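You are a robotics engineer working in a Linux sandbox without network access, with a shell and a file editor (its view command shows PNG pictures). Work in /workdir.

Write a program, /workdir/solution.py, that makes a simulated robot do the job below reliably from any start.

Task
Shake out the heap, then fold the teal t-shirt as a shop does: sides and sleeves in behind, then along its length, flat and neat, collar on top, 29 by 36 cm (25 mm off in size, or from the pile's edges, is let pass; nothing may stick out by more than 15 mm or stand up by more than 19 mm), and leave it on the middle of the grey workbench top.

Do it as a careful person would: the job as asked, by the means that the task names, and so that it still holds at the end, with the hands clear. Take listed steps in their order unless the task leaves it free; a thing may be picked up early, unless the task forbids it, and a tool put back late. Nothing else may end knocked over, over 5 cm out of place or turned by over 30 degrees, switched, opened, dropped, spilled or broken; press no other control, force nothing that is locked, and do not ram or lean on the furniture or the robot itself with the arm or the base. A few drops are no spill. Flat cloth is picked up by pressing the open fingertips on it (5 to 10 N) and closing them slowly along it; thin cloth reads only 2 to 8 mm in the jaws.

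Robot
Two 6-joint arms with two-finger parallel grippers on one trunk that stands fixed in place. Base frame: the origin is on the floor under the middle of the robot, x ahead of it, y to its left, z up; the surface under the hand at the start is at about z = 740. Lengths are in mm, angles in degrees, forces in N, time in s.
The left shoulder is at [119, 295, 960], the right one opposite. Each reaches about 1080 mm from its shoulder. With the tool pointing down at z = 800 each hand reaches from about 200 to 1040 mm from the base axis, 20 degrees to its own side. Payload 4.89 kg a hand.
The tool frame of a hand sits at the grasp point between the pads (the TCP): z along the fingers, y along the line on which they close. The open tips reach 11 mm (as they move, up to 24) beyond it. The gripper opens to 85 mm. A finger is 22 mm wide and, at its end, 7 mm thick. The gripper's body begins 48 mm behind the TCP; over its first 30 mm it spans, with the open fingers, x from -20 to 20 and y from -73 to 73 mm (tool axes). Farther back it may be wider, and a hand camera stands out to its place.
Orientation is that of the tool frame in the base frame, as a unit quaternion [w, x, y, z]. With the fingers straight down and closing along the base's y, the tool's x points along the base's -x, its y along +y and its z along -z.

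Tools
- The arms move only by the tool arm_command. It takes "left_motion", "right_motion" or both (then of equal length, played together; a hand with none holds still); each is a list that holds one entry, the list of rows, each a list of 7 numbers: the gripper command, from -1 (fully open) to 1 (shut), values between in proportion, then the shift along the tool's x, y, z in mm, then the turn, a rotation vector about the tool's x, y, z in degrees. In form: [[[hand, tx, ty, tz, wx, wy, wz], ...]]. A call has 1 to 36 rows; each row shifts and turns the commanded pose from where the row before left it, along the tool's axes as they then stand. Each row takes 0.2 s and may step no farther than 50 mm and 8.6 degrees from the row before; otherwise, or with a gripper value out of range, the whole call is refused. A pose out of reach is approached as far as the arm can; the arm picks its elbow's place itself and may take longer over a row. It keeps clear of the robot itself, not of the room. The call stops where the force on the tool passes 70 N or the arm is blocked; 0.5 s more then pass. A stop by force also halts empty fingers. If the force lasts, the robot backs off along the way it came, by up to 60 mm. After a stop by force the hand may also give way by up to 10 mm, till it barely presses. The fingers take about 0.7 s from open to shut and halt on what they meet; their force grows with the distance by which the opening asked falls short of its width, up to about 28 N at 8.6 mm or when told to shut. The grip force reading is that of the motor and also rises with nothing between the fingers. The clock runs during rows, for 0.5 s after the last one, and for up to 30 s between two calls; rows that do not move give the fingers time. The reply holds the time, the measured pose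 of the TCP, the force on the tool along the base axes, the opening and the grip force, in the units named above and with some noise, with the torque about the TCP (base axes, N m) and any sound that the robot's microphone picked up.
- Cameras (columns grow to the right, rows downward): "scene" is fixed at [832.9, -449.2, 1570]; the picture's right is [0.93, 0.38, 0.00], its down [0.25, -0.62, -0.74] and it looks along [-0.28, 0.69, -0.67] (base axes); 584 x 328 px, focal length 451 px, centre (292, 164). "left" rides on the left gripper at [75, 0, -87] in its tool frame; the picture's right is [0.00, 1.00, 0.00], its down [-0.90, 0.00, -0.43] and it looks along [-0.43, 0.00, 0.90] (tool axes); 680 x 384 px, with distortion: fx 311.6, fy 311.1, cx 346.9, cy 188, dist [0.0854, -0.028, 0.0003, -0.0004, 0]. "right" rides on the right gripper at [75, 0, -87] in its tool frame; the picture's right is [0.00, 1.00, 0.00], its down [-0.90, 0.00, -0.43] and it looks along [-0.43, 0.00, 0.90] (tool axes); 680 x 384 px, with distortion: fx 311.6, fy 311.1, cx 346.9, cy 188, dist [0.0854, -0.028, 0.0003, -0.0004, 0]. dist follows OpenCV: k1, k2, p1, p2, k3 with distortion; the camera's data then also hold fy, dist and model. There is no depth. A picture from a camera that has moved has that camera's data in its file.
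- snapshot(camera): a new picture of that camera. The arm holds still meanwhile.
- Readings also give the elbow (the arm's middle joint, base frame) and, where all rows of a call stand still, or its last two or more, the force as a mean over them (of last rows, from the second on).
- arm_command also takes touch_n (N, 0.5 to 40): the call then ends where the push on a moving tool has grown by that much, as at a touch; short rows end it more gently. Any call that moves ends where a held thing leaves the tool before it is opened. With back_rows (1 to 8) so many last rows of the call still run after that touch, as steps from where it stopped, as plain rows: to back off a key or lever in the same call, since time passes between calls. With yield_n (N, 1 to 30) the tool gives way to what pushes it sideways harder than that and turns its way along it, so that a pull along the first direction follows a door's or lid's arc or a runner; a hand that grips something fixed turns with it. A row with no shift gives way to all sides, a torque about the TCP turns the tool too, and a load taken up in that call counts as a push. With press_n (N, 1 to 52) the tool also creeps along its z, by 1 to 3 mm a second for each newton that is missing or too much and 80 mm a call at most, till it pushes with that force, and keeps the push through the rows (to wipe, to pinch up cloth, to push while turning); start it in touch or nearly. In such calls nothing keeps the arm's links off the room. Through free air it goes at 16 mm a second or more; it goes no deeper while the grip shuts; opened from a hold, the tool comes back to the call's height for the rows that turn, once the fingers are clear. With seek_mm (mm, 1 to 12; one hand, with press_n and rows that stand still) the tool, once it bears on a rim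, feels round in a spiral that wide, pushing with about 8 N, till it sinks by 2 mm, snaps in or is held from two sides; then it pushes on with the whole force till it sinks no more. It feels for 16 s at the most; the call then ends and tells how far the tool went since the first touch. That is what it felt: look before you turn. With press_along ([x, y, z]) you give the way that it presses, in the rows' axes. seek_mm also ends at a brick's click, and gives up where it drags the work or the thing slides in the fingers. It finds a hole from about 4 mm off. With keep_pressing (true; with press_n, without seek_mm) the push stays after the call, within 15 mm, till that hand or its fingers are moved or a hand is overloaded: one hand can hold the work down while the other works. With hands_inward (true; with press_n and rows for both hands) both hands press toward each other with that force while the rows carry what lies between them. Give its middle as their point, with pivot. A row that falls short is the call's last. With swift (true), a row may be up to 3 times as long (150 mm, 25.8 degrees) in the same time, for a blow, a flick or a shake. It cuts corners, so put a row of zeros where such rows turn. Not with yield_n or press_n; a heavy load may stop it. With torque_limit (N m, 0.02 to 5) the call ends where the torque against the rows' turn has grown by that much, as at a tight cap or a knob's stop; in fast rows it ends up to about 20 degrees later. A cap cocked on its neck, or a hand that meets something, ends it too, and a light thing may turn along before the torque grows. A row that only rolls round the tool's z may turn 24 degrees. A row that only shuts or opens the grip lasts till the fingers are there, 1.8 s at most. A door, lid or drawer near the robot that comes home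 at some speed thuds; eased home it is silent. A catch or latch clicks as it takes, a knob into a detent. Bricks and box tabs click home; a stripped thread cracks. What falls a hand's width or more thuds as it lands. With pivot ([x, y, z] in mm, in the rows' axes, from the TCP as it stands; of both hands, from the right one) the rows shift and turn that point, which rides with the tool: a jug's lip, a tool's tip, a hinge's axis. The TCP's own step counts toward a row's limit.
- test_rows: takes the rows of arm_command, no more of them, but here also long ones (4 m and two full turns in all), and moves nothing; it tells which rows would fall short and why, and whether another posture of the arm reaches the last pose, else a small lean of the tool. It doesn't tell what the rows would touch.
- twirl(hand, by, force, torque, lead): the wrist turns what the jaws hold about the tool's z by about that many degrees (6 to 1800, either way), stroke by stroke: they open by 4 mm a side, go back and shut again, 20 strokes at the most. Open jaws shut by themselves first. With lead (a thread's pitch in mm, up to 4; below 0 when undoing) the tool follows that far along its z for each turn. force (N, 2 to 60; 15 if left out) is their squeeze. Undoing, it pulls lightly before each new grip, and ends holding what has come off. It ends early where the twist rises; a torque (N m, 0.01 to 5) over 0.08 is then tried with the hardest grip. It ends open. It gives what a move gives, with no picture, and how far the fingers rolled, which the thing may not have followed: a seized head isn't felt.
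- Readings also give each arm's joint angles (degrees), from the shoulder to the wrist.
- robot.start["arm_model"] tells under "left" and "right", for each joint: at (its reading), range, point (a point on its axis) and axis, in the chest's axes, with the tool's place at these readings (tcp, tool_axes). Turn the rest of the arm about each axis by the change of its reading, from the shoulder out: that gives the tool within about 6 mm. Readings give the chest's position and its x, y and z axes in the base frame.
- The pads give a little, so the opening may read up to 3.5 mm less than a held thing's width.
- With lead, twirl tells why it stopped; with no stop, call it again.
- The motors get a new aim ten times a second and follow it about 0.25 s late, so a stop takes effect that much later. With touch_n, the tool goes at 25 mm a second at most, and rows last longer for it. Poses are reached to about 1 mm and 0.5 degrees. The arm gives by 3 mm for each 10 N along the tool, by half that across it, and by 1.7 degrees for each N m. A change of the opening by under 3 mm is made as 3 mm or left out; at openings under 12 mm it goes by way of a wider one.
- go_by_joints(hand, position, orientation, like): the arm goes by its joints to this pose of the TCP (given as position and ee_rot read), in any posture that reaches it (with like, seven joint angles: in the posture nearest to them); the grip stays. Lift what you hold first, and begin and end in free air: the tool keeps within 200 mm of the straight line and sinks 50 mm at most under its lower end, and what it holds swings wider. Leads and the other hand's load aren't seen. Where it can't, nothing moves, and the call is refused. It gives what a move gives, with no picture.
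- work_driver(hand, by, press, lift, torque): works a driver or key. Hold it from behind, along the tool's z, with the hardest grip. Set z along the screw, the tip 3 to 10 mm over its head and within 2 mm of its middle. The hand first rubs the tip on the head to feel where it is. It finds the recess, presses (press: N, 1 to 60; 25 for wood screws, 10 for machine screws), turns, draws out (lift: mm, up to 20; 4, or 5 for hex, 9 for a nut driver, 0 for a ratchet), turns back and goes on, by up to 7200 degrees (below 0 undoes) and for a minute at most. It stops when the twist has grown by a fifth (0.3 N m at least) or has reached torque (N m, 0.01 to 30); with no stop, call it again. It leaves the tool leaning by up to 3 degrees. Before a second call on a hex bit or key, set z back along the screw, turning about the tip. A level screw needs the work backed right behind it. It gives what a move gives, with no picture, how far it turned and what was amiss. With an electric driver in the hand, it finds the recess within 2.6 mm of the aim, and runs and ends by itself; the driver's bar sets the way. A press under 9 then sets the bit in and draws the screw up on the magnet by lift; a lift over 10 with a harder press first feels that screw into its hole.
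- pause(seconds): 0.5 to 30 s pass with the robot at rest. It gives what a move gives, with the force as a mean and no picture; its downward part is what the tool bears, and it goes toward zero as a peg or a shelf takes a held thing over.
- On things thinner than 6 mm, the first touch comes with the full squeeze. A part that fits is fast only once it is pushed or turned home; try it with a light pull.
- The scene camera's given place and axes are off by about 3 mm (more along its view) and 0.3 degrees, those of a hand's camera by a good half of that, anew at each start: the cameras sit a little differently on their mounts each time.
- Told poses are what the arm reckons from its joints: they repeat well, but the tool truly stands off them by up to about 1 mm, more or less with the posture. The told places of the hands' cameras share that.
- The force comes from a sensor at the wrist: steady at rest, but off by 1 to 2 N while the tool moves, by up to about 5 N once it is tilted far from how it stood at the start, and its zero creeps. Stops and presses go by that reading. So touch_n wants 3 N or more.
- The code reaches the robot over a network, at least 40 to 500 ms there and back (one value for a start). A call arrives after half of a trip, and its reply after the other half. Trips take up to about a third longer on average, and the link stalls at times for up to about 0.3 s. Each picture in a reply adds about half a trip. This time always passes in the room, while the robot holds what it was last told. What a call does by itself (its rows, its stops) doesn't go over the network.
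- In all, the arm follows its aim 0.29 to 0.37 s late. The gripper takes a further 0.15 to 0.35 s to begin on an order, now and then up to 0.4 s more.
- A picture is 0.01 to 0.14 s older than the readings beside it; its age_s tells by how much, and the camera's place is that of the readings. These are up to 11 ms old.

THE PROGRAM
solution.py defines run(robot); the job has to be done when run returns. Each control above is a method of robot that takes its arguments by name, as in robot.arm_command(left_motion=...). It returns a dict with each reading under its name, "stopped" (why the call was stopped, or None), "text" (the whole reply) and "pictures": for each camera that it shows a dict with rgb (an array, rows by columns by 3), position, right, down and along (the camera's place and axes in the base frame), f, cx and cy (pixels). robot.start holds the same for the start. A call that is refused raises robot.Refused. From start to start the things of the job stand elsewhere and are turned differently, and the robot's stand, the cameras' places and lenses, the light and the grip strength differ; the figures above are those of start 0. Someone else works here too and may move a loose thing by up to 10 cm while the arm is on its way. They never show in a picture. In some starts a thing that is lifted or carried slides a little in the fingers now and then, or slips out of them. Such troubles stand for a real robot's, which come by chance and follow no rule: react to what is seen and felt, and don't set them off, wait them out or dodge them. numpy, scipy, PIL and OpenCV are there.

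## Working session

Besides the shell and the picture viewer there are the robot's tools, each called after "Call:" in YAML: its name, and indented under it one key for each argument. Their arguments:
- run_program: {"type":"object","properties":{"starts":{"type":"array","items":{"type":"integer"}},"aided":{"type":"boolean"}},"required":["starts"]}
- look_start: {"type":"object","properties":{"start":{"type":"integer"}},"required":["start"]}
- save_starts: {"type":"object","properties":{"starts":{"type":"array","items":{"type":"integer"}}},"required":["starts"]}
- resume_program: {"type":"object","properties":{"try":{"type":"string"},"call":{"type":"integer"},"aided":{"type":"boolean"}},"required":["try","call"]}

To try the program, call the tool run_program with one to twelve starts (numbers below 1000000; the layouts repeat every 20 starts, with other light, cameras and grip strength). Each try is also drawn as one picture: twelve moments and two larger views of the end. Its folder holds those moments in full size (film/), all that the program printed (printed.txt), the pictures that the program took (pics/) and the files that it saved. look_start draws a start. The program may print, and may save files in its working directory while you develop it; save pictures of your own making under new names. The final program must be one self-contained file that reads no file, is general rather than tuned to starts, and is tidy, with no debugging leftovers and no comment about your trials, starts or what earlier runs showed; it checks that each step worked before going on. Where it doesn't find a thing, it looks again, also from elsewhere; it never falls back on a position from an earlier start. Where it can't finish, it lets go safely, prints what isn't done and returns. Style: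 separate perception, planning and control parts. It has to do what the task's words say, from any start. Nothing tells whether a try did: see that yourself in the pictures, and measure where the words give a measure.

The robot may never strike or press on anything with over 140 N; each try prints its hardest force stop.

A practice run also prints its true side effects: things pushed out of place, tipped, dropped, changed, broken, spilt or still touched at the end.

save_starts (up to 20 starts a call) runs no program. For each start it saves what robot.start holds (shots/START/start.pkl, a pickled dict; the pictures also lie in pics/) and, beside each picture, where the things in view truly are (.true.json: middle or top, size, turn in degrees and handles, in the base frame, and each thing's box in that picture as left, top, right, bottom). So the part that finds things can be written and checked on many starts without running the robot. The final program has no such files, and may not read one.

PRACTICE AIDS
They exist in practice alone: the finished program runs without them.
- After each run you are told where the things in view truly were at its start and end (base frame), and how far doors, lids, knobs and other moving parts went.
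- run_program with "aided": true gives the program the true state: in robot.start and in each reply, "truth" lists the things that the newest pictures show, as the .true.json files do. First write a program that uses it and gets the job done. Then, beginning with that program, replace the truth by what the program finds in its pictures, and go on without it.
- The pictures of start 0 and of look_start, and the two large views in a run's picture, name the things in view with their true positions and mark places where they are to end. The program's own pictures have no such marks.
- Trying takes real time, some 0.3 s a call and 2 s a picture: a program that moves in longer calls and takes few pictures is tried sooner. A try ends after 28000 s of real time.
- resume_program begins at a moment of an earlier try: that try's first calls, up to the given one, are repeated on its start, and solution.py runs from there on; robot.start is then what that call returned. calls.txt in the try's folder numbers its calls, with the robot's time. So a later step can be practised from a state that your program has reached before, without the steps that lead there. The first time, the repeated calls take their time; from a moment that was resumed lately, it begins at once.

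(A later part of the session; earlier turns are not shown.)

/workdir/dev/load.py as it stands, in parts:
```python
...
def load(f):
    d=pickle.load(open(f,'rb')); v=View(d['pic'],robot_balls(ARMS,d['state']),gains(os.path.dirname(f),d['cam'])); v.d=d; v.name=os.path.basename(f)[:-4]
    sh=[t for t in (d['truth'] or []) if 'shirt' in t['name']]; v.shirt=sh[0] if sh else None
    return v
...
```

```bash
cd /workdir/dev; cat parts/b_view.py parts/c_bench.py parts/d_tips.py parts/e_shirt.py
```

```text
# =============================================================================
# Perception: pictures and the plan view made from them
# =============================================================================

CELL = 2.5
MAP_X, MAP_Y = np.arange(1450, 50, -CELL), np.arange(1150, -750, -CELL)
GRID = np.stack(np.meshgrid(MAP_X, MAP_Y, indexing="ij"), -1)


def to_cell(points):
    """Base (x, y) to the plan view's (column, row)."""
    return (vec(MAP_X[0], MAP_Y[0]) - np.asarray(points)[..., :2])[..., ::-1] / CELL


def to_base(cells):
    return vec(MAP_X[0], MAP_Y[0]) - np.asarray(cells, float)[..., ::-1] * CELL


def sample(image, points):
    cells = to_cell(np.reshape(points, (-1, 2)))
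    values = ndimage.map_coordinates(np.asarray(image, np.float32), cells.T[::-1], order=1)
    return values.reshape(np.shape(points)[:-1])


def disc(radius):
    size = 2 * int(round(radius / CELL)) + 1
    return cv2.getStructuringElement(cv2.MORPH_ELLIPSE, (size, size))


def morph(mask, operation, radius):
    return cv2.morphologyEx(mask.astype(np.uint8), operation, disc(radius)) > 0


def largest_blob(mask):
    count, labels, stats, _ = cv2.connectedComponentsWithStats(mask.astype(np.uint8))
    return labels == 1 + np.argmax(stats[1:, cv2.CC_STAT_AREA]) if count > 1 else mask > 0


def filled(polygon):
    mask = np.zeros(GRID.shape[:2], np.uint8)
    cv2.fillPoly(mask, [np.round(to_cell(polygon) * 8).astype(np.int32)], 1, shift=3)
    return mask > 0


class View:
    """One picture with its camera, and which of its pixels the robot hides."""

    def __init__(self, picture, balls, gains=(1.0, 1.0, 1.0)):
        self.rgb = np.asarray(picture["rgb"], np.float32) * np.float32(gains)
        self.eye = np.array(picture["position"], float)
        self.axes = np.array([picture["right"], picture["down"], picture["along"]], float)
        self.focal = vec(picture["f"], picture.get("fy", picture["f"]))
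        self.centre = vec(picture["cx"], picture["cy"])
        self.dist = np.array(picture.get("dist", np.zeros(5)), float)
        self.on_hand = "dist" in picture
        self.free = self._free_pixels(balls)

    def project(self, points):
        d = (np.asarray(points, np.float32) - self.eye.astype(np.float32)) @ self.axes.T.astype(np.float32)
        x, y = d[..., 0] / np.maximum(d[..., 2], 1), d[..., 1] / np.maximum(d[..., 2], 1)
        k1, k2, p1, p2, k3 = self.dist.tolist()
        r2 = np.minimum(x * x + y * y, 2.0)
        gain = 1 + r2 * (k1 + r2 * (k2 + r2 * k3))
        u = x * gain + 2 * p1 * x * y + p2 * (r2 + 2 * x * x)
        v = y * gain + 2 * p2 * x * y + p1 * (r2 + 2 * y * y)
        pixels = np.stack([u, v], -1) * self.focal + self.centre
        return np.where(((d[..., 2] > 1) & (r2 < 2.0))[..., None], pixels, -99).astype(np.float32)

    def rays(self, pixels):
        flat = ((np.asarray(pixels, float) - self.centre) / self.focal).reshape(-1, 1, 2)
        flat = cv2.undistortPoints(flat, np.eye(3), self.dist)[:, 0]
        rays = np.column_stack([flat, np.ones(len(flat))]) @ self.axes
        return rays / np.linalg.norm(rays, axis=1, keepdims=True)

    def _free_pixels(self, balls):
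        height, width = self.rgb.shape[:2]
        pixels = np.stack(np.meshgrid(np.arange(1.5, width, 4), np.arange(1.5, height, 4)), -1)
        towards = balls[:, :3] - self.eye
        distance = np.linalg.norm(towards, axis=1)
        apart = distance > balls[:, 3] + 15
        cosine = self.rays(pixels) @ (towards / distance[:, None])[apart].T
        hidden = (cosine > np.sqrt(1 - (balls[apart, 3] / distance[apart]) ** 2)).any(1)
        free = (~hidden).reshape(pixels.shape[:2]).astype(np.float32)
        return cv2.resize(free, (width, height)) > 0.9

    def grey_gains(self, centre, height):
        """The colour gains that make the bench top round this place look grey."""
        spots = GRID[::4, ::4][np.linalg.norm(GRID[::4, ::4] - centre, axis=-1) < 400]
        pixels = np.round(self.project(np.column_stack([spots, np.full(len(spots), height)]))).astype(int)
        pixels = pixels[((pixels >= 0) & (pixels < self.free.shape[::-1])).all(1)]
        pixels = pixels[self.free[pixels[:, 1], pixels[:, 0]]]
        colours = self.rgb[pixels[:, 1], pixels[:, 0]] + 1 if len(pixels) > 100 else self.rgb[self.free] + 1
        return np.median(colours[:, 1:2] / colours, axis=0)

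    def tealness(self):
        """Per pixel: about 0 on anything grey, about 1 on the shirt."""
        smooth = cv2.GaussianBlur(self.rgb, (0, 0), 0.7) + 4
        cool = np.minimum(smooth[..., 1], smooth[..., 2] + 10)
        tint = 1 - smooth[..., 0] / cool
        teal = tint[self.free & (cool > 50) & (tint > 0.28)]
        return tint / (np.median(teal) if len(teal) > 300 else 0.42)

    def plan(self, height):
        """Where each cell of the plan view at this height lies in the picture, and its weight."""
        points = np.dstack([GRID, np.full(GRID.shape[:2], height)]).astype(np.float32)
        pixels = self.project(points)
        border = cv2.distanceTransform(np.pad(self.free[1:-1, 1:-1], 1).astype(np.uint8), cv2.DIST_L2, 3)
        fade = cv2.remap(np.minimum(border / 12, 1), pixels, None, cv2.INTER_LINEAR)
        distance = np.linalg.norm(points - self.eye.astype(np.float32), axis=-1)
        sharpness = (self.focal[0] / distance) ** 2 * ((self.eye[2] - height) / distance) ** 3
        return pixels, (fade * sharpness * (1.0 if self.on_hand else 0.1)).astype(np.float32)


def robot_balls(arms, readings):
    """Spheres (x, y, z, radius) that together cover both arms and grippers."""
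    balls = []
    for hand, arm in arms.items():
        chain = arm.skeleton(readings[hand + "_joint angles"])
        for a, b, radius in zip(chain[:-2], chain[1:-1], (85, 75, 80, 62, 65, 65)):
            balls += [[*(a + (b - a) * t), radius] for t in np.linspace(0, 1, int(norm(b - a) / 40) + 2)]
        w, x, y, z = readings[hand + "_ee_rot"]
        axes, jaw = Rotation.from_quat([x, y, z, w]).as_matrix(), readings[hand + "_width"] / 2
        tip = tip_depth(2 * jaw)
        parts = [(0, 0, -190, 50), (0, 0, -150, 50), (0, 0, -110, 48), (75, 0, -95, 38), (40, 0, -120, 30)]
        for side in (-1, 1):
            parts += [(x, side * (jaw + 4), tip - back, 7.5) for x in (-7, 7) for back in (4, 12, 20, 28, 36)]
            parts += [(0, side * (jaw + out), tip - back, radius) for out, back, radius in
                      ((8, 22, 11), (12, 36, 14), (14, 50, 19), (28, 52, 17), (0, 60, 22), (30, 70, 22))]
        balls += [[*(readings[hand + "_position"] + axes @ part[:3]), part[3]] for part in np.array(parts)]
    return np.array(balls)


class PlanView:
    """Several views merged into one map of the bench top, seen from straight above."""

    def __init__(self, views, height):
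        self.views, self.height = views, height
        self.layers = [view.plan(height) for view in views]
        self.weight = sum(weight for _, weight in self.layers)
        self.seen = self.weight > 1e-4
        self.teal = self.merge([np.clip(view.tealness(), -0.3, 1.3) for view in views])

    def merge(self, images):
        """The weighted mean of these images, one for each of the first views."""
        total, weights = 0, 1e-9
        for image, (pixels, weight) in zip(images, self.layers):
            flat = cv2.remap(np.asarray(image, np.float32), pixels, None, cv2.INTER_LINEAR)
            total, weights = total + flat.T * weight.T, weights + weight.T
        return (total / weights).T

    def cloth(self):
        mask = morph(self.teal > 0.5, cv2.MORPH_OPEN, 3)
        return ndimage.binary_fill_holes(largest_blob(morph(mask, cv2.MORPH_CLOSE, 3)))


# =============================================================================
# Perception: the bench and what else stands on it
# =============================================================================

class Bench:
    """The bench top: its edges in the base frame, its height, and the part that is free."""

    def __init__(self, near, far, right, left, top):
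        self.near, self.far, self.right, self.left, self.top = near, far, right, left, top
        self.middle = vec(near + far, right + left) / 2
        self.things = np.zeros((0, 2))

    def area(self, margin=0.0):
        return ((GRID[..., 0] > self.near + margin) & (GRID[..., 0] < self.far - margin)
                & (GRID[..., 1] > self.right + margin) & (GRID[..., 1] < self.left - margin))

    def free_from(self, low=-np.inf, high=np.inf):
        """The y at which the free part of the top begins, for x between these bounds."""
        blocking = self.things[(self.things[:, 0] > low) & (self.things[:, 0] < high)]
        return max(self.right, blocking[:, 1].max(initial=-np.inf))


def colour_steps(plan, axis):
    """How sharply the colour changes along one axis of the plan view; nan where nothing is seen."""
    total, weights = 0, 0
    for view, (pixels, weight) in zip(plan.views, plan.layers):
        flat = cv2.GaussianBlur(cv2.remap(np.log(view.rgb + 8), pixels, None, cv2.INTER_LINEAR), (0, 0), 1.2)
        change = np.roll(flat, 3, axis) - np.roll(flat, -3, axis)
        shade = change.mean(-1, keepdims=True)
        usable = morph(weight > 1e-4, cv2.MORPH_ERODE, 15) * (1.0 if view.on_hand else 0.3)
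        total = total + usable * (0.5 * np.abs(shade[..., 0]) + 2 * np.linalg.norm(change - shade, axis=-1))
        weights = weights + usable
    return np.where(weights > 0, total / np.maximum(weights, 1e-6), np.nan)


def find_bench(plan, inside):
    """The bench round this point of it, by the first long straight edge to each side; None if one is unseen."""
    def edge(steps, places, across, band, start, way):
        lines = steps[:, (across > band[0]) & (across < band[1])]
        enough = np.isfinite(lines).sum(1) > 40
        strength = np.zeros(len(places))
        strength[enough] = np.nanpercentile(lines[enough], 35, axis=1)
        order = np.argsort(way * places)
        order = order[way * (places[order] - start) > 200]
        hits = np.flatnonzero(strength[order] > 0.13)
        if not len(hits):
            return None
        close = order[hits[0]:hits[0] + 8]
        return float(np.average(places[close], weights=np.maximum(strength[close] - strength[close].max() / 2, 0)))

    along_x, along_y = colour_steps(plan, 0), colour_steps(plan, 1).T
    band = (inside[1] - 250, inside[1] + 500)
    near, far = (edge(along_x, MAP_X, MAP_Y, band, inside[0], way) for way in (-1, 1))
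    if near is None or far is None:
        return None
    right, left = (edge(along_y, MAP_Y, MAP_X, (near + 20, far - 20), inside[1], way) for way in (-1, 1))
    return None if right is None or left is None else Bench(near, far, right, left, plan.height)


def find_things(views, bench):
    """Outline points of whatever else stands on the bench, to the right of the shirt."""
    plan = PlanView([view for view in views if view.on_hand], bench.top + 35)
    steps = np.fmax(colour_steps(plan, 0), colour_steps(plan, 1))
    shirt = morph(plan.teal > 0.25, cv2.MORPH_DILATE, 40)
    edges = (np.nan_to_num(steps) > 0.11) & bench.area(45) & ~shirt & (GRID[..., 1] < bench.middle[1] - 100)
    count, labels, stats, _ = cv2.connectedComponentsWithStats(edges.astype(np.uint8))
    long = [i for i in range(1, count) if max(stats[i, 2:4]) * CELL > 110]
    return GRID[np.isin(labels, long)][::5]


# =============================================================================
# Perception: the ends of the cloth
# =============================================================================

def tip_towards(mask, direction, inset=24.0):
    """A place to pinch just inside the cloth's farthest point that way, and the bearing into the cloth there."""
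    points = GRID[morph(mask, cv2.MORPH_OPEN, 5)]
    reach = points @ direction
    tip = points[reach > reach.max() - 3]
    tip = tip[np.argmin(np.linalg.norm(tip - tip.mean(0), axis=1))]
    inwards = unit(points[np.linalg.norm(points - tip, axis=1) < 60].mean(0) - tip)
    return tip + inwards * inset, bearing(inwards)


def lowest_height(view, line):
    """The height of the lowest cloth that hangs on the vertical line through this point; None if none shows."""
    mask = largest_blob(morph((view.tealness() > 0.55) & view.free, cv2.MORPH_OPEN, 5))
    rows, columns = np.nonzero(mask[::2, ::2])
    if len(rows) < 40:
        return None
    rays = view.rays(np.column_stack([columns, rows]) * 2.0)
    across = line - view.eye[:2]
    return float(np.min(view.eye[2] + rays[:, 2] * (across @ across) / np.maximum(rays[:, :2] @ across, 1e-6)))


# =============================================================================
# Perception: the shirt's outline
# =============================================================================
# The shirt's own frame has u across it from the middle and v up from the hem.

HALF_WIDTH, LENGTH, SHIRT_AREA = 240.0, 680.0, 350000.0
HEM_CORNER, ARMPIT, CUFF_LOW, CUFF_TIP = vec(HALF_WIDTH, 0), vec(HALF_WIDTH, 401), vec(287, 388), vec(369, 516)
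NECK_SIDE, COLLAR_TIP, NAPE = vec(90, 668), vec(77, LENGTH), vec(0, 656)
SEAMS = {"hem": (vec(0, 0), HEM_CORNER), "side": (HEM_CORNER, ARMPIT), "cuff": (ARMPIT, CUFF_LOW, CUFF_TIP),
         "shoulder": (CUFF_TIP, vec(202, 618), NECK_SIDE), "neck": (NECK_SIDE, COLLAR_TIP, vec(45, 661), NAPE)}
HALF_OUTLINE = np.vstack([corner for corners in SEAMS.values() for corner in corners]).astype(np.float32)


def shoulder_height(u):
    line = np.array(SEAMS["shoulder"][::-1])
    return float(np.interp(abs(u), line[:, 0], line[:, 1]))


class Pattern:
    """Points along the flat shirt's outline between two heights, with their outward normals, part and side."""

    def __init__(self, low, high, step=8.0):
        rows = [((a + (b - a) * t) * (side, 1), -left_of(unit(b - a)) * (side, 1), (name, side))
                for name, corners in SEAMS.items() for a, b in zip(corners[:-1], corners[1:])
                for t in np.arange(0.5, max(1, round(norm(b - a) / step))) / max(1, round(norm(b - a) / step))
                for side in (-1, 1)]
        points, normals, self.parts = zip(*[row for row in rows if low <= row[0][1] <= high])
        self.points, self.normals, self.low, self.high = np.array(points), np.array(normals), low, high
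        self.tree = spatial.cKDTree(np.hstack([self.points, 22 * self.normals]))


WHOLE, TOP, BOTTOM = Pattern(-np.inf, np.inf), Pattern(360, np.inf), Pattern(-np.inf, 220)


class Outline:
    """Evenly spaced points along a blob's edge, with their outward normals."""

    def __init__(self, mask, step=8.0):
        contour = max(cv2.findContours(mask.astype(np.uint8), cv2.RETR_EXTERNAL, cv2.CHAIN_APPROX_NONE)[0], key=len)
        points = ndimage.gaussian_filter1d(to_base(contour[:, 0]), 1.5, axis=0, mode="wrap")
        run = np.concatenate([[0], np.cumsum(np.linalg.norm(np.diff(points, axis=0), axis=1))])
        points = np.column_stack([np.interp(np.arange(0, run[-1], step), run, points[:, k]) for k in (0, 1)])
        tangents = np.roll(points, -1, 0) - np.roll(points, 1, 0)
        normals = tangents[:, ::-1] * (1, -1) / np.maximum(np.linalg.norm(tangents, axis=1, keepdims=True), 1e-6)
        self.normals = normals * np.sign(np.sum(normals * (points - points.mean(0))))
        self.points = points + self.normals * CELL / 2

    def keep(self, chosen):
        self.points, self.normals = self.points[chosen], self.normals[chosen]


class Placement:
    """A pattern laid over the plan view: the middle of its hem, and the bearing from there to the collar."""

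    def __init__(self, origin, angle, pattern=WHOLE):
        self.origin, self.angle, self.pattern = np.array(origin, float), angle, pattern
        self.up = heading(angle)
        self.axes = np.array([-left_of(self.up), self.up])

    def at(self, u, v):
        return self.origin + vec(u, v) @ self.axes

    def own(self, points):
        return (np.asarray(points) - self.origin) @ self.axes.T

    def misfit(self, outline):
        """For each outline point: how far it is off the pattern, how far outwards, and the pattern's normal there."""
        own = self.own(outline.points)
        distance, index = self.pattern.tree.query(np.hstack([own, 22 * outline.normals @ self.axes.T]))
        normals = self.pattern.normals[index]
        return distance, np.sum((own - self.pattern.points[index]) * normals, 1), normals @ self.axes

    def refined(self, outline, widths=(25, 18, 12, 9, 9)):
        placement = self
        for width in widths:
            distance, off, normal = placement.misfit(outline)
            weight = np.exp(-(distance / width) ** 2 / 4)
            pivot = np.average(outline.points, axis=0, weights=weight + 1e-9)
            lever = outline.points - pivot
            slopes = np.column_stack([normal, (lever[:, 0] * normal[:, 1] - lever[:, 1] * normal[:, 0]) / 300])
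            slopes = slopes * weight[:, None]
            step = np.linalg.solve(slopes.T @ slopes + 0.3 * np.eye(3), slopes.T @ (off * weight))
            shift = step[:2] + left_of(placement.origin - pivot) * step[2] / 300
            placement = Placement(placement.origin + shift, placement.angle + np.degrees(step[2] / 300), self.pattern)
        return placement

    def score(self, outline):
        """The length of outline that lies on the pattern, less what sticks out of it."""
        depth = np.array([cv2.pointPolygonTest(HALF_OUTLINE, (abs(u) + 1e-3, v), True)
                          for u, v in self.own(outline.points).tolist() if self.pattern.low < v < self.pattern.high])
        on = np.exp(-(self.misfit(outline)[0] / 11) ** 2 / 2)
        return 8.0 * float(on.sum() - np.clip(-depth / 40 - 0.4, 0, 1.5).sum())

    def matched(self, outline, within=14.0):
        """The share of each part and side of the pattern that the outline follows."""
        tree = spatial.cKDTree(np.hstack([self.own(outline.points), 12 * outline.normals @ self.axes.T]))
        near = tree.query(np.hstack([self.pattern.points, 12 * self.pattern.normals]))[0] < within
        return {part: float(np.mean(near[[p == part for p in self.pattern.parts]])) for part in set(self.pattern.parts)}

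    def end(self, outline, pattern, shifts):
        """The best placement of one end of the shirt alone; pleats may have drawn it in from this one."""
        tries = [Placement(self.origin + shift * self.up, self.angle, pattern).refined(outline) for shift in shifts]
        return max(tries, key=lambda placement: placement.score(outline))


def place_pattern(outline):
    """The ways in which the flat shirt can lie under this outline, as (score, placement), best first."""
    guesses, size, step, middle = [], 240, 10.0, outline.points.mean(0)
    for angle in range(0, 360, 5):
        axes = Placement((0, 0), angle).axes
        i, j = np.nonzero(outline.normals @ (WHOLE.normals @ axes).T > 0.96)
        cells = np.clip((outline.points[i] - WHOLE.points[j] @ axes - middle) / step + size / 2, 0, size - 1)
        votes = np.zeros((size, size), np.float32)
        np.add.at(votes, tuple(cells.astype(int).T), 1)
        votes = cv2.GaussianBlur(votes, (0, 0), 1.0)
        for _ in range(2):
            peak = np.unravel_index(np.argmax(votes), votes.shape)
            guesses.append((float(votes[peak]), (vec(*peak) + 0.5 - size / 2) * step + middle, angle))
            cv2.circle(votes, (int(peak[1]), int(peak[0])), 6, 0, -1)
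    placements = [Placement(origin, angle).refined(outline)
                  for _, origin, angle in sorted(guesses, key=lambda guess: -guess[0])[:36]]
    return sorted(((placement.score(outline), placement) for placement in placements), key=lambda entry: -entry[0])


def find_print(plan, mask):
    """The cells in which the white chest print shows."""
    light = plan.merge([view.rgb[..., 0] for view in plan.views if view.on_hand])
    inner = morph(mask, cv2.MORPH_ERODE, 12)
    usual = np.median(light[inner]) if inner.any() else np.inf
    return GRID[inner & (light > 2.0 * usual) & (plan.teal < 0.6)]


class Layout:
    """How the shirt lies on the bench, as one look shows it."""

    def __init__(self, plan, bench):
        self.bench = bench
        self.mask = plan.cloth() & bench.area()
        self.share = self.mask.sum() * CELL ** 2 / SHIRT_AREA
        self.known, self.score = False, 0.0
        if self.share < 0.03:
            return
        self.outline = Outline(self.mask)
        self.outline.keep((sample(bench.area(8), self.outline.points) > 0.5)
                          & (sample(plan.seen, self.outline.points + 8 * self.outline.normals) > 0.9))
        self.print = find_print(plan, self.mask)
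        self.print_area = len(self.print) * CELL ** 2
        found = sorted(((score + self._print_agrees(placement), placement)
                        for score, placement in place_pattern(self.outline)), key=lambda entry: -entry[0])
        self.score, self.whole = found[0]
        self.rival = max([0] + [score for score, other in found if abs(wrap(other.angle - self.whole.angle)) > 30])
        self.known = self.score > 560 and self.score - self.rival > 180
        self.top = self.whole.end(self.outline, TOP, range(0, -121, -30))
        self.bottom = self.whole.end(self.outline, BOTTOM, range(0, 121, 30))
        self.matched = {**self.top.matched(self.outline), **self.bottom.matched(self.outline)}

    def _print_agrees(self, placement):
        if self.print_area < 200:
            return 0.0
        u, v = placement.own(self.print).T
        return 300.0 * float(np.mean((np.abs(u) < 120) & (v > 370) & (v < 560)))

    def edge_along(self, start, direction, reach=45.0):
        """How far from the start the cloth ends that way, if it does so within reach."""
        steps = np.arange(-reach, reach, 1.0)
        inside = sample(self.mask, start + steps[:, None] * direction) > 0.5
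        return float(steps[inside].max()) + 0.5 if inside[0] and not inside[-1] else None

    def side_edge(self, side, about, heights=range(30, 620, 45)):
        """The cloth's edge on one side, near this distance from the middle, as rows of (v, distance)."""
        offs = [(v, self.edge_along(self.whole.at(side * about, v), side * self.whole.axes[0], 60)) for v in heights]
        return np.array([(v, about + off) for v, off in offs if off is not None]).reshape(-1, 2)

    def side_is_flat(self, side):
        """Whether the body lies flat and square on this side, from the hem to the shoulder."""
        pleated = norm(self.top.at(side * 150, 330) - self.bottom.at(side * 150, 330)) > 35
        return bool(not pleated and self.matched["side", side] > 0.6 and self.matched["hem", side] > 0.7
                    and self.matched["shoulder", side] > 0.35)
```

```bash
cd /workdir; ls runs runs/011_start16 runs/011_start16/film; tail -n 60 runs/011_start16/log.txt | cut -c1-260; cat runs/011_start16/printed.txt | tail -20
```

```text
runs:
002_start6
003_start6
004_start1
004_start2
004_start6
005_start0
005_start1
005_start12
005_start13
005_start14
005_start15
005_start2
005_start3
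005_start4
005_start5
005_start7
005_start8
006_start0
006_start1
006_start2
006_start3
006_start4
006_start5
007_start0
007_start1
007_start2
007_start3
007_start4
007_start5
008_start0
009_start1
010_start0
010_start1
010_start2
011_start13
011_start14
011_start16
011_start18
011_start20
011_start7

runs/011_start16:
bench.pkl
calls.txt
film
film.png
log.txt
pics
printed.txt
s002_left.pkl
s003_right.pkl
s004_scene.pkl
s009_right.pkl
s011_right.pkl
s020_left.pkl
s021_right.pkl
s022_scene.pkl
s032_left.pkl
s033_right.pkl
s034_scene.pkl
s044_left.pkl
s045_right.pkl
s046_scene.pkl
s056_left.pkl
s057_right.pkl
s058_scene.pkl
s063_scene.pkl
s067_left.pkl
s068_right.pkl
s069_scene.pkl
s076_scene.pkl
s077_right.pkl
s079_scene.pkl
s082_left.pkl
s083_right.pkl
s084_scene.pkl
s086_left.pkl
s087_right.pkl
solution.py

runs/011_start16/film:
00_0s.png
01_16s.png
02_35s.png
03_49s.png
04_69s.png
05_81s.png
06_109s.png
07_126s.png
08_148s.png
09_161s.png
10_184s.png
11_197s.png
  #56 snap left oc [[775, 740, 743], [463, 706, 754], [353, 183, 742], [654, 199, 741]] neck [721, 68, 742] open 0.76 top 762
  #57 snap right oc [[775, 740, 743], [463, 706, 754], [353, 183, 742], [654, 199, 741]] neck [721, 68, 742] open 0.76 top 762
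  #58 snap scene oc [[775, 740, 743], [463, 706, 754], [353, 183, 742], [654, 199, 741]] neck [721, 68, 742] open 0.76 top 762
LOOK share 0.75 score 1499 rival 798 angle 272 print 4800 hem 0.7/1.0 side 0.0/1.0 cuff 0.0/0.8 shoulder 0.2/1.0 neck 1.0/1.0
ROUND 4
TUCK -1 {'left': [149.0, 20.0], 'right': [168.0, 620.0]}
pinch scheme 0 {'left': [557.0, 699.0, 762.0, -0.0, 0.0, 95.0], 'right': [560.0, 99.0, 762.0, -0.0, 0.0, 94.0]}
  #59 [1356 +12] t=142.3 (+4.0, 8 rows) {'swift': True} L [555, 698, 765] F[0.3, 0.1, 0.5] w44.8 g0 R [560, 100, 765] F[0.4, -0.1, 0.8] w45.6 g0 
  #60 [1364 +8] t=143.4 (+1.1, 2 rows) {'press_n': 7} L [556, 698, 764] F[0.3, -0.8, 6.7] w45.2 g1 R [560, 100, 764] F[-0.7, -0.8, 6.9] w46.0 g1 
  #61 [1415 +51] t=148.1 (+4.7, 6 rows) {'press_n': 7} L [556, 698, 766] F[0.1, -0.5, 4.5] w3.0 g30 R [561, 101, 766] F[1.1, 0.2, 5.5] w4.6 g18 
    {'left': [565.0, 699.0, 794.0, 0.0, 0.0, 95.0], 'right': [568.0, 99.0, 794.0, 0.0, 0.0, 94.0]} 284
    {'left': [597.0, 704.0, 854.0, 0.0, 0.0, 95.0], 'right': [600.0, 96.0, 854.0, 0.0, 0.0, 94.0]} 302
    {'left': [687.0, 714.0, 954.0, 0.0, 0.0, 95.0], 'right': [690.0, 94.0, 954.0, 0.0, 0.0, 94.0]} 322
    {'left': [772.0, 717.0, 1004.0, 0.0, 0.0, 95.0], 'right': [771.0, 97.0, 1004.0, 10.0, 0.0, 94.0]} 310
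    {'left': [757.0, 716.0, 979.0, 0.0, 0.0, 95.0], 'right': [756.0, 96.0, 979.0, 10.0, 0.0, 94.0]} 316
    {'left': [667.0, 713.0, 874.0, 0.0, 0.0, 95.0], 'right': [670.0, 93.0, 874.0, 0.0, 0.0, 94.0]} 324
    {'left': [592.0, 708.0, 804.0, 0.0, 0.0, 95.0], 'right': [596.0, 92.0, 804.0, 0.0, 0.0, 94.0]} 303
    {'left': [576.0, 706.0, 778.0, 0.0, 0.0, 95.0], 'right': [580.0, 94.0, 778.0, 0.0, 0.0, 94.0]} 294
  #62 [1478 +63] t=152.0 (+3.9, 9 rows)  L [771, 718, 1001] F[-0.4, -1.3, -0.4] w3.0 g30 R [771, 99, 1000] F[-1.6, 0.5, -0.9] w3.4 g30 
  #63 snap scene oc [[774, 740, 742], [745, 729, 902], [756, 184, 772], [654, 198, 744]] neck [781, 70, 834] open 0.24 top 991
  #64 [1550 +69] t=155.8 (+3.8, 10 rows)  L [577, 705, 778] F[0.1, 0.3, 0.6] w3.0 g30 R [580, 93, 778] F[0.5, 0.2, 0.2] w3.0 g30 
  #65 [1577 +28] t=158.7 (+2.9, 8 rows)  L [577, 705, 898] F[-0.2, 0.4, -0.4] w35.3 g0 R [580, 93, 898] F[-0.4, 0.2, -0.4] w35.3 g0 
  #66 [1579 +1] t=160.6 (+1.9, 6 rows) {'swift': True} L [575, 641, 1286] F[-0.2, 1.6, -1.0] w45.2 g0 R [575, 223, 1286] F[0.1, -0.2, -0.2] w45.2 g0 
  #67 snap left oc [[774, 739, 741], [611, 721, 741], [753, 182, 745], [654, 198, 741]] neck [704, 69, 742] open 0.57 top 767
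  #68 snap right oc [[774, 739, 741], [611, 721, 741], [753, 182, 745], [654, 198, 741]] neck [704, 69, 742] open 0.57 top 767
  #69 snap scene oc [[774, 739, 741], [611, 721, 741], [753, 182, 745], [654, 198, 741]] neck [704, 69, 742] open 0.57 top 767
LOOK share 0.55 score 915 rival 688 angle 271 print 4700 hem 1.0/0.2 side 1.0/0.0 cuff 0.0/0.0 shoulder 0.3/0.0 neck 0.6/0.3
STRIP width 288 length 680 out 10 angle -89 [700. 393.] sides [16. 16.] print 4700.0
LENGTH {'z': 1, 'inset': 105, 'fs': 80} {-1: [-103.0, 1.0], 1: [103.0, 1.0]}
pinch scheme 1 {'left': [803.0, 406.0, 761.0, 0.0, 0.0, 1.0], 'right': [585.0, 401.0, 764.0, 35.0, 1.0, 1.0]}
  #70 [1588 +6] t=164.4 (+3.8, 12 rows) {'swift': True} L [803, 406, 773] F[0.1, 0.5, 0.5] w48.3 g0 R [588, 401, 776] F[0.4, -0.2, 0.9] w48.3 g0 
  #71 [1597 +9] t=165.5 (+1.1, 2 rows) {'press_n': 7} L [803, 406, 767] F[-0.1, 0.2, 1.1] w48.3 g0 R [591, 401, 772] F[0.3, -0.3, 1.0] w48.3 g0 
  #72 [1606 +8] t=166.7 (+1.2, 2 rows) {'press_n': 7} L [803, 406, 765] F[-0.2, 0.2, 3.0] w48.3 g0 R [594, 401, 768] F[-1.2, -0.7, 3.5] w48.3 g1 
  #73 [1643 +38] t=169.8 (+3.1, 6 rows) {'press_n': 7} L [804, 406, 768] F[-0.1, 0.3, 4.7] w14.8 g3 R [596, 401, 770] F[-1.0, -0.4, 6.8] w14.1 g4 
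  #74 [1773 +130] t=175.9 (+6.1, 3 rows)  L [804, 405, 769] F[-0.4, -0.7, 2.9] w6.5 g23 R [596, 401, 770] F[-0.4, -1.3, 4.3] w6.5 g10 
    {'left': [805.0, 403.0, 799.0, 0.0, 0.0, 1.0], 'right': [590.0, 392.0, 800.0, 14.0, 14.0, 1.0]} 78
    {'left': [809.0, 374.0, 864.0, 0.0, 0.0, 1.0], 'right': [587.0, 364.0, 865.0, 14.0, 14.0, 1.0]} 84
    {'left': [801.0, 233.0, 1014.0, 0.0, 0.0, 1.0], 'right': [582.0, 225.0, 1015.0, 7.0, 7.0, 1.0]} 61
    {'left': [751.0, 90.0, 1116.0, 0.0, 0.0, 1.0], 'right': [532.0, 83.0, 1117.0, 7.0, 7.0, 1.0]} 70
    {'left': [709.0, 89.0, 1116.0, 0.0, 0.0, 1.0], 'right': [490.0, 82.0, 1117.0, 7.0, 7.0, 1.0]} 71
    {'left': [707.0, 149.0, 1074.0, 0.0, 0.0, 1.0], 'right': [488.0, 142.0, 1075.0, 7.0, 7.0, 1.0]} 67
    {'left': [704.0, 289.0, 934.0, 0.0, 0.0, 1.0], 'right': [485.0, 282.0, 935.0, 7.0, 7.0, 1.0]} 59
    {'left': [700.0, 414.0, 824.0, 0.0, 0.0, 1.0], 'right': [485.0, 407.0, 825.0, 7.0, 7.0, 1.0]} 53
    {'left': [697.0, 454.0, 794.0, 0.0, 0.0, 1.0], 'right': [483.0, 444.0, 795.0, 14.0, 14.0, 1.0]} 64
    {'left': [697.0, 474.0, 788.0, 0.0, 0.0, 1.0], 'right': [482.0, 464.0, 789.0, 14.0, 14.0, 1.0]} 64
  #75 [1877 +100] t=184.3 (+8.4, 18 rows)  L [709, 89, 1114] F[0.0, 0.5, -0.8] w6.1 g23 R [492, 82, 1115] F[0.6, -0.9, -0.2] w4.9 g29 
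  #76 snap scene oc [[734, 120, 768], [499, 100, 787], [546, 101, 834], [610, 98, 865]] neck [599, 89, 777] open 0.09 top 1112
  #77 snap right oc [[731, 114, 767], [499, 102, 786], [548, 96, 834], [610, 92, 865]] neck [600, 87, 777] open 0.10 top 1112
  #78 [1915 +34] t=187.4 (+3.1, 11 rows) {'swift': True} L [696, 474, 788] F[-0.4, -0.3, 0.3] w6.1 g22 R [482, 464, 790] F[-0.1, -1.4, 1.1] w5.3 g29 
  #79 snap scene oc [[732, 173, 759], [489, 191, 750], [543, 230, 746], [597, 260, 746]] neck [591, 157, 742] open 0.31 top 786
  #80 [1940 +23] t=190.5 (+3.1, 8 rows)  L [696, 474, 908] F[-0.3, 0.4, -0.4] w30.0 g0 R [484, 464, 909] F[-0.2, -1.1, -0.6] w30.0 g0 
  #81 [1943 +2] t=193.2 (+2.7, 10 rows) {'swift': True} L [576, 642, 1286] F[0.0, 0.8, -0.7] w45.2 g0 R [575, 224, 1285] F[-0.2, 0.0, -0.3] w44.8 g0 
  #82 snap left oc [[732, 173, 758], [489, 191, 749], [543, 229, 746], [597, 259, 746]] neck [591, 157, 742] open 0.33 top 785
  #83 snap right oc [[732, 173, 758], [489, 191, 749], [543, 229, 746], [597, 259, 746]] neck [591, 157, 742] open 0.33 top 785
  #84 snap scene oc [[732, 173, 758], [489, 191, 749], [543, 229, 746], [597, 259, 746]] neck [591, 157, 742] open 0.33 top 785
LOOK share 0.31 score 637 rival 520 angle 37 print 4625 hem 0.0/0.0 side 0.0/0.2 cuff 0.0/0.7 shoulder 0.0/0.9 neck 0.0/0.5
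PILE width 322 length 352 out 19 angle -90 [590. 318.] sides [34. 32.] print 4625.0
  #85 [1949 +3] t=197.2 (+4.0, 13 rows) {'swift': True} L [487, 548, 912] F[-1.4, 0.7, 1.7] w85.1 g0 R [488, 90, 929] F[0.1, -0.3, 0.5] w85.1 g0 
  #86 snap left oc [[732, 173, 758], [489, 191, 749], [543, 229, 746], [597, 259, 746]] neck [591, 157, 742] open 0.33 top 785
  #87 snap right oc [[732, 173, 758], [489, 191, 749], [543, 229, 746], [597, 259, 746]] neck [591, 157, 742] open 0.33 top 785
```

View /workdir/runs/011_start16/film.png

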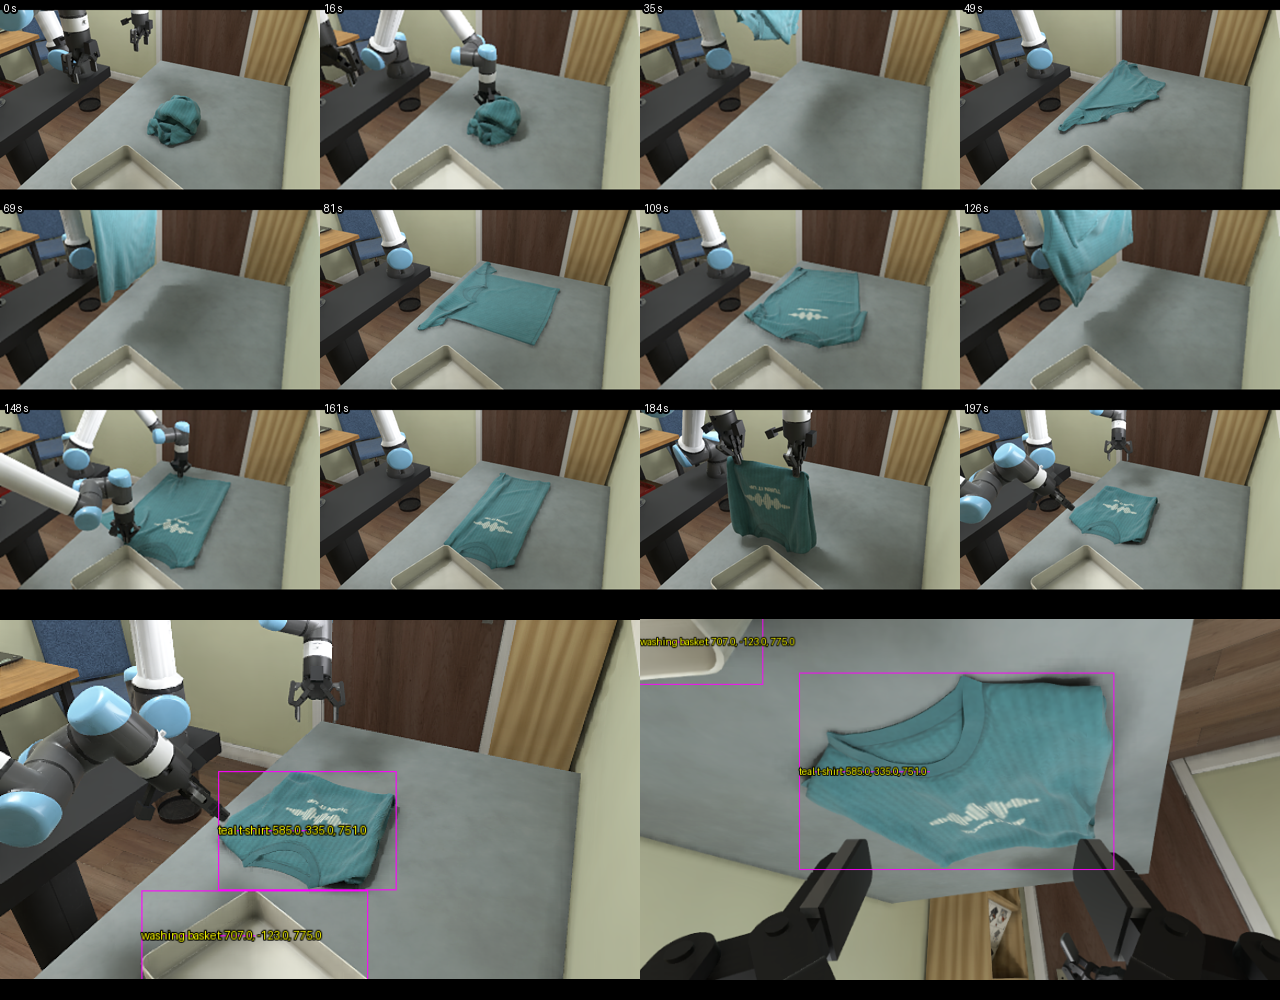

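```bash
cd /workdir; cat dev/raw.py; python - <<'E'
import pickle
d=pickle.load(open('runs/011_start16/s084_scene.pkl','rb'))
for t in d['truth']: print(t)
E
cat runs/011_start16/printed.txt; ls runs/011_start16/pics | tail -20
```

```text
"""raw.py out cols scale files... : raw snapshot pictures"""
import sys,pickle,os; from mont import mont
fs=sys.argv[4:]
mont([pickle.load(open(f,'rb'))['pic']['rgb'][...,::-1].copy() for f in fs],int(sys.argv[2]),sys.argv[1],float(sys.argv[3]),[f.split('/')[-2].replace('start','')+' '+os.path.basename(f)[:-4] for f in fs])
{'name': 'middle of the grey workbench top', 'top': [705.0, 260.0, 740.0], 'size': [700.0, 700.0], 'yaw': -90.0}
{'name': 'teal t-shirt', 'centre': [585.0, 335.0, 751.0], 'corners': [[410.0, 188.0, 754.0], [757.0, 181.0, 755.0], [731.0, 487.0, 755.0], [445.0, 488.0, 748.0]], 'top_z': 785.0, 'own_corners': [[732.0, 173.0, 758.0], [489.0, 191.0, 749.0], [543.0, 229.0, 746.0], [597.0, 259.0, 746.0]], 'lies_open': 0.33, 'neck': [591.0, 157.0, 742.0]}
089_right.json
089_right.png
090_scene.json
090_scene.png
099_scene.json
099_scene.png
100_right.json
100_right.png
102_scene.json
102_scene.png
105_left.json
105_left.png
106_right.json
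106_right.png
107_scene.json
107_scene.png
109_left.json
109_left.png
110_right.json
110_right.png
```

```bash
cd /workdir/dev; cat load.py; sed -n 66,74p ../runs/011_start16/calls.txt | cut -c1-150; cat mont.py; cat t9.py
```

```text
import sys,pickle,glob,time,os; sys.path.insert(0,'/workdir/dev')
from sol import *; from mont import mont
_s=pickle.load(open('/workdir/shots/0/start.pkl','rb'))
ARMS={h:Arm(h,_s['arm_model'][h],np.array(_s['chest position'])) for h in HANDS}
GAINS={}
def gains(run,cam):
    k=(run.split('start')[-1],cam)
    if k not in GAINS:
        f=sorted(glob.glob(run+'/s[0-9]*%s.pkl'%cam))[0]; d=pickle.load(open(f,'rb'))
        GAINS[k]=d['gains'] if d.get('gains') is not None else View(d['pic'],robot_balls(ARMS,d['state'])).grey_gains(vec(700,250),740)
    return GAINS[k]
def load(f):
    d=pickle.load(open(f,'rb')); v=View(d['pic'],robot_balls(ARMS,d['state']),gains(os.path.dirname(f),d['cam'])); v.d=d; v.name=os.path.basename(f)[:-4]
    sh=[t for t in (d['truth'] or []) if 'shirt' in t['name']]; v.shirt=sh[0] if sh else None
    return v
def groups(run):
    """snapshots with consecutive call numbers"""
    out=[];last=-9
    for f in sorted(glob.glob(run+'/s[0-9]*.pkl')):
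        k=int(os.path.basename(f)[1:4])
        if k!=last+1: out.append([])
        out[-1].append(f); last=k
    return out
def picture(pl): return np.ascontiguousarray(np.clip(pl.merge([v.rgb[...,::-1] for v in pl.views]),0,255).astype(np.uint8))
def poly(im,pts,col,closed=True): cv2.polylines(im,[np.round(to_cell(np.array(pts))*8).astype(np.int32)],closed,col,1,cv2.LINE_AA,3)
def dot(im,p,col,r=3,txt=None):
    c=tuple(np.round(to_cell(np.array(p,float))).astype(int).tolist()); cv2.circle(im,c,r,col,-1)
    if txt: cv2.putText(im,txt,(c[0]+4,c[1]-4),0,0.45,col,1)
def truth_marks(im,sh):
    if sh:
        for p,t in zip(sh['own_corners']+[sh['neck']],['A','B','S','T','N']): dot(im,p[:2],(0,0,255),2,t)
66 160.6 s arm_command
67 160.7 s snapshot
68 160.8 s snapshot
69 160.9 s snapshot
70 164.4 s arm_command
71 165.5 s arm_command
72 166.7 s arm_command
73 169.8 s arm_command
74 175.9 s arm_command
import cv2,numpy as np,sys
def mont(ims,cols,out,scale=1.0,labels=None):
    ims=[cv2.imread(i) if isinstance(i,str) else i for i in ims]
    ims=[cv2.cvtColor(i,cv2.COLOR_GRAY2BGR) if i.ndim==2 else i for i in ims]
    ims=[cv2.resize(i,None,fx=scale,fy=scale,interpolation=cv2.INTER_AREA if scale<1 else cv2.INTER_CUBIC) if scale!=1 else i.copy() for i in ims]
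    h=max(i.shape[0] for i in ims); w=max(i.shape[1] for i in ims)
    rows=(len(ims)+cols-1)//cols
    M=np.zeros((rows*h,cols*w,3),np.uint8)
    for k,i in enumerate(ims):
        if labels: cv2.putText(i,str(labels[k]),(4,14),cv2.FONT_HERSHEY_SIMPLEX,0.5,(0,255,255),1)
        M[k//cols*h:k//cols*h+i.shape[0],k%cols*w:k%cols*w+i.shape[1]]=i
    cv2.imwrite(out,M)
if __name__=='__main__':
    import os
    mont(sys.argv[4:],int(sys.argv[2]),sys.argv[1],float(sys.argv[3]),[os.path.basename(a)[:-4] for a in sys.argv[4:]])
from load import *
b=Bench(245,1045,-344,870,740)
for ang in (90,75,105):
  print('angle',ang); t=time.time()
  for x in range(500,851,50):
    row=[]
    for y in range(340,501,30):
        a=left_of(heading(ang))*123
        P=pinch_poses(ARMS,b,{'left':Spot(vec(x,y)-a,ang),'right':Spot(vec(x,y)+a,ang)},48,0,45)
        row.append('      ----      ' if P is None else ' %3d/%2d %3d/%2d |'%(wrap(P['left'][5]+90-ang,180),norm(P['left'][3:5]),wrap(P['right'][5]+90-ang,180),norm(P['right'][3:5])))
    print(x,*row)
  print((time.time()-t)/48)
```

```bash
cd /workdir/dev; python raw.py /tmp/a.png 2 1.0 ../runs/011_start16/s076_scene.pkl ../runs/011_start16/s077_right.pkl ../runs/011_start16/s086_left.pkl ../runs/011_start16/s087_right.pkl ../runs/011_start16/s082_left.pkl ../runs/011_start16/s083_right.pkl
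```

```text
(no output)
```

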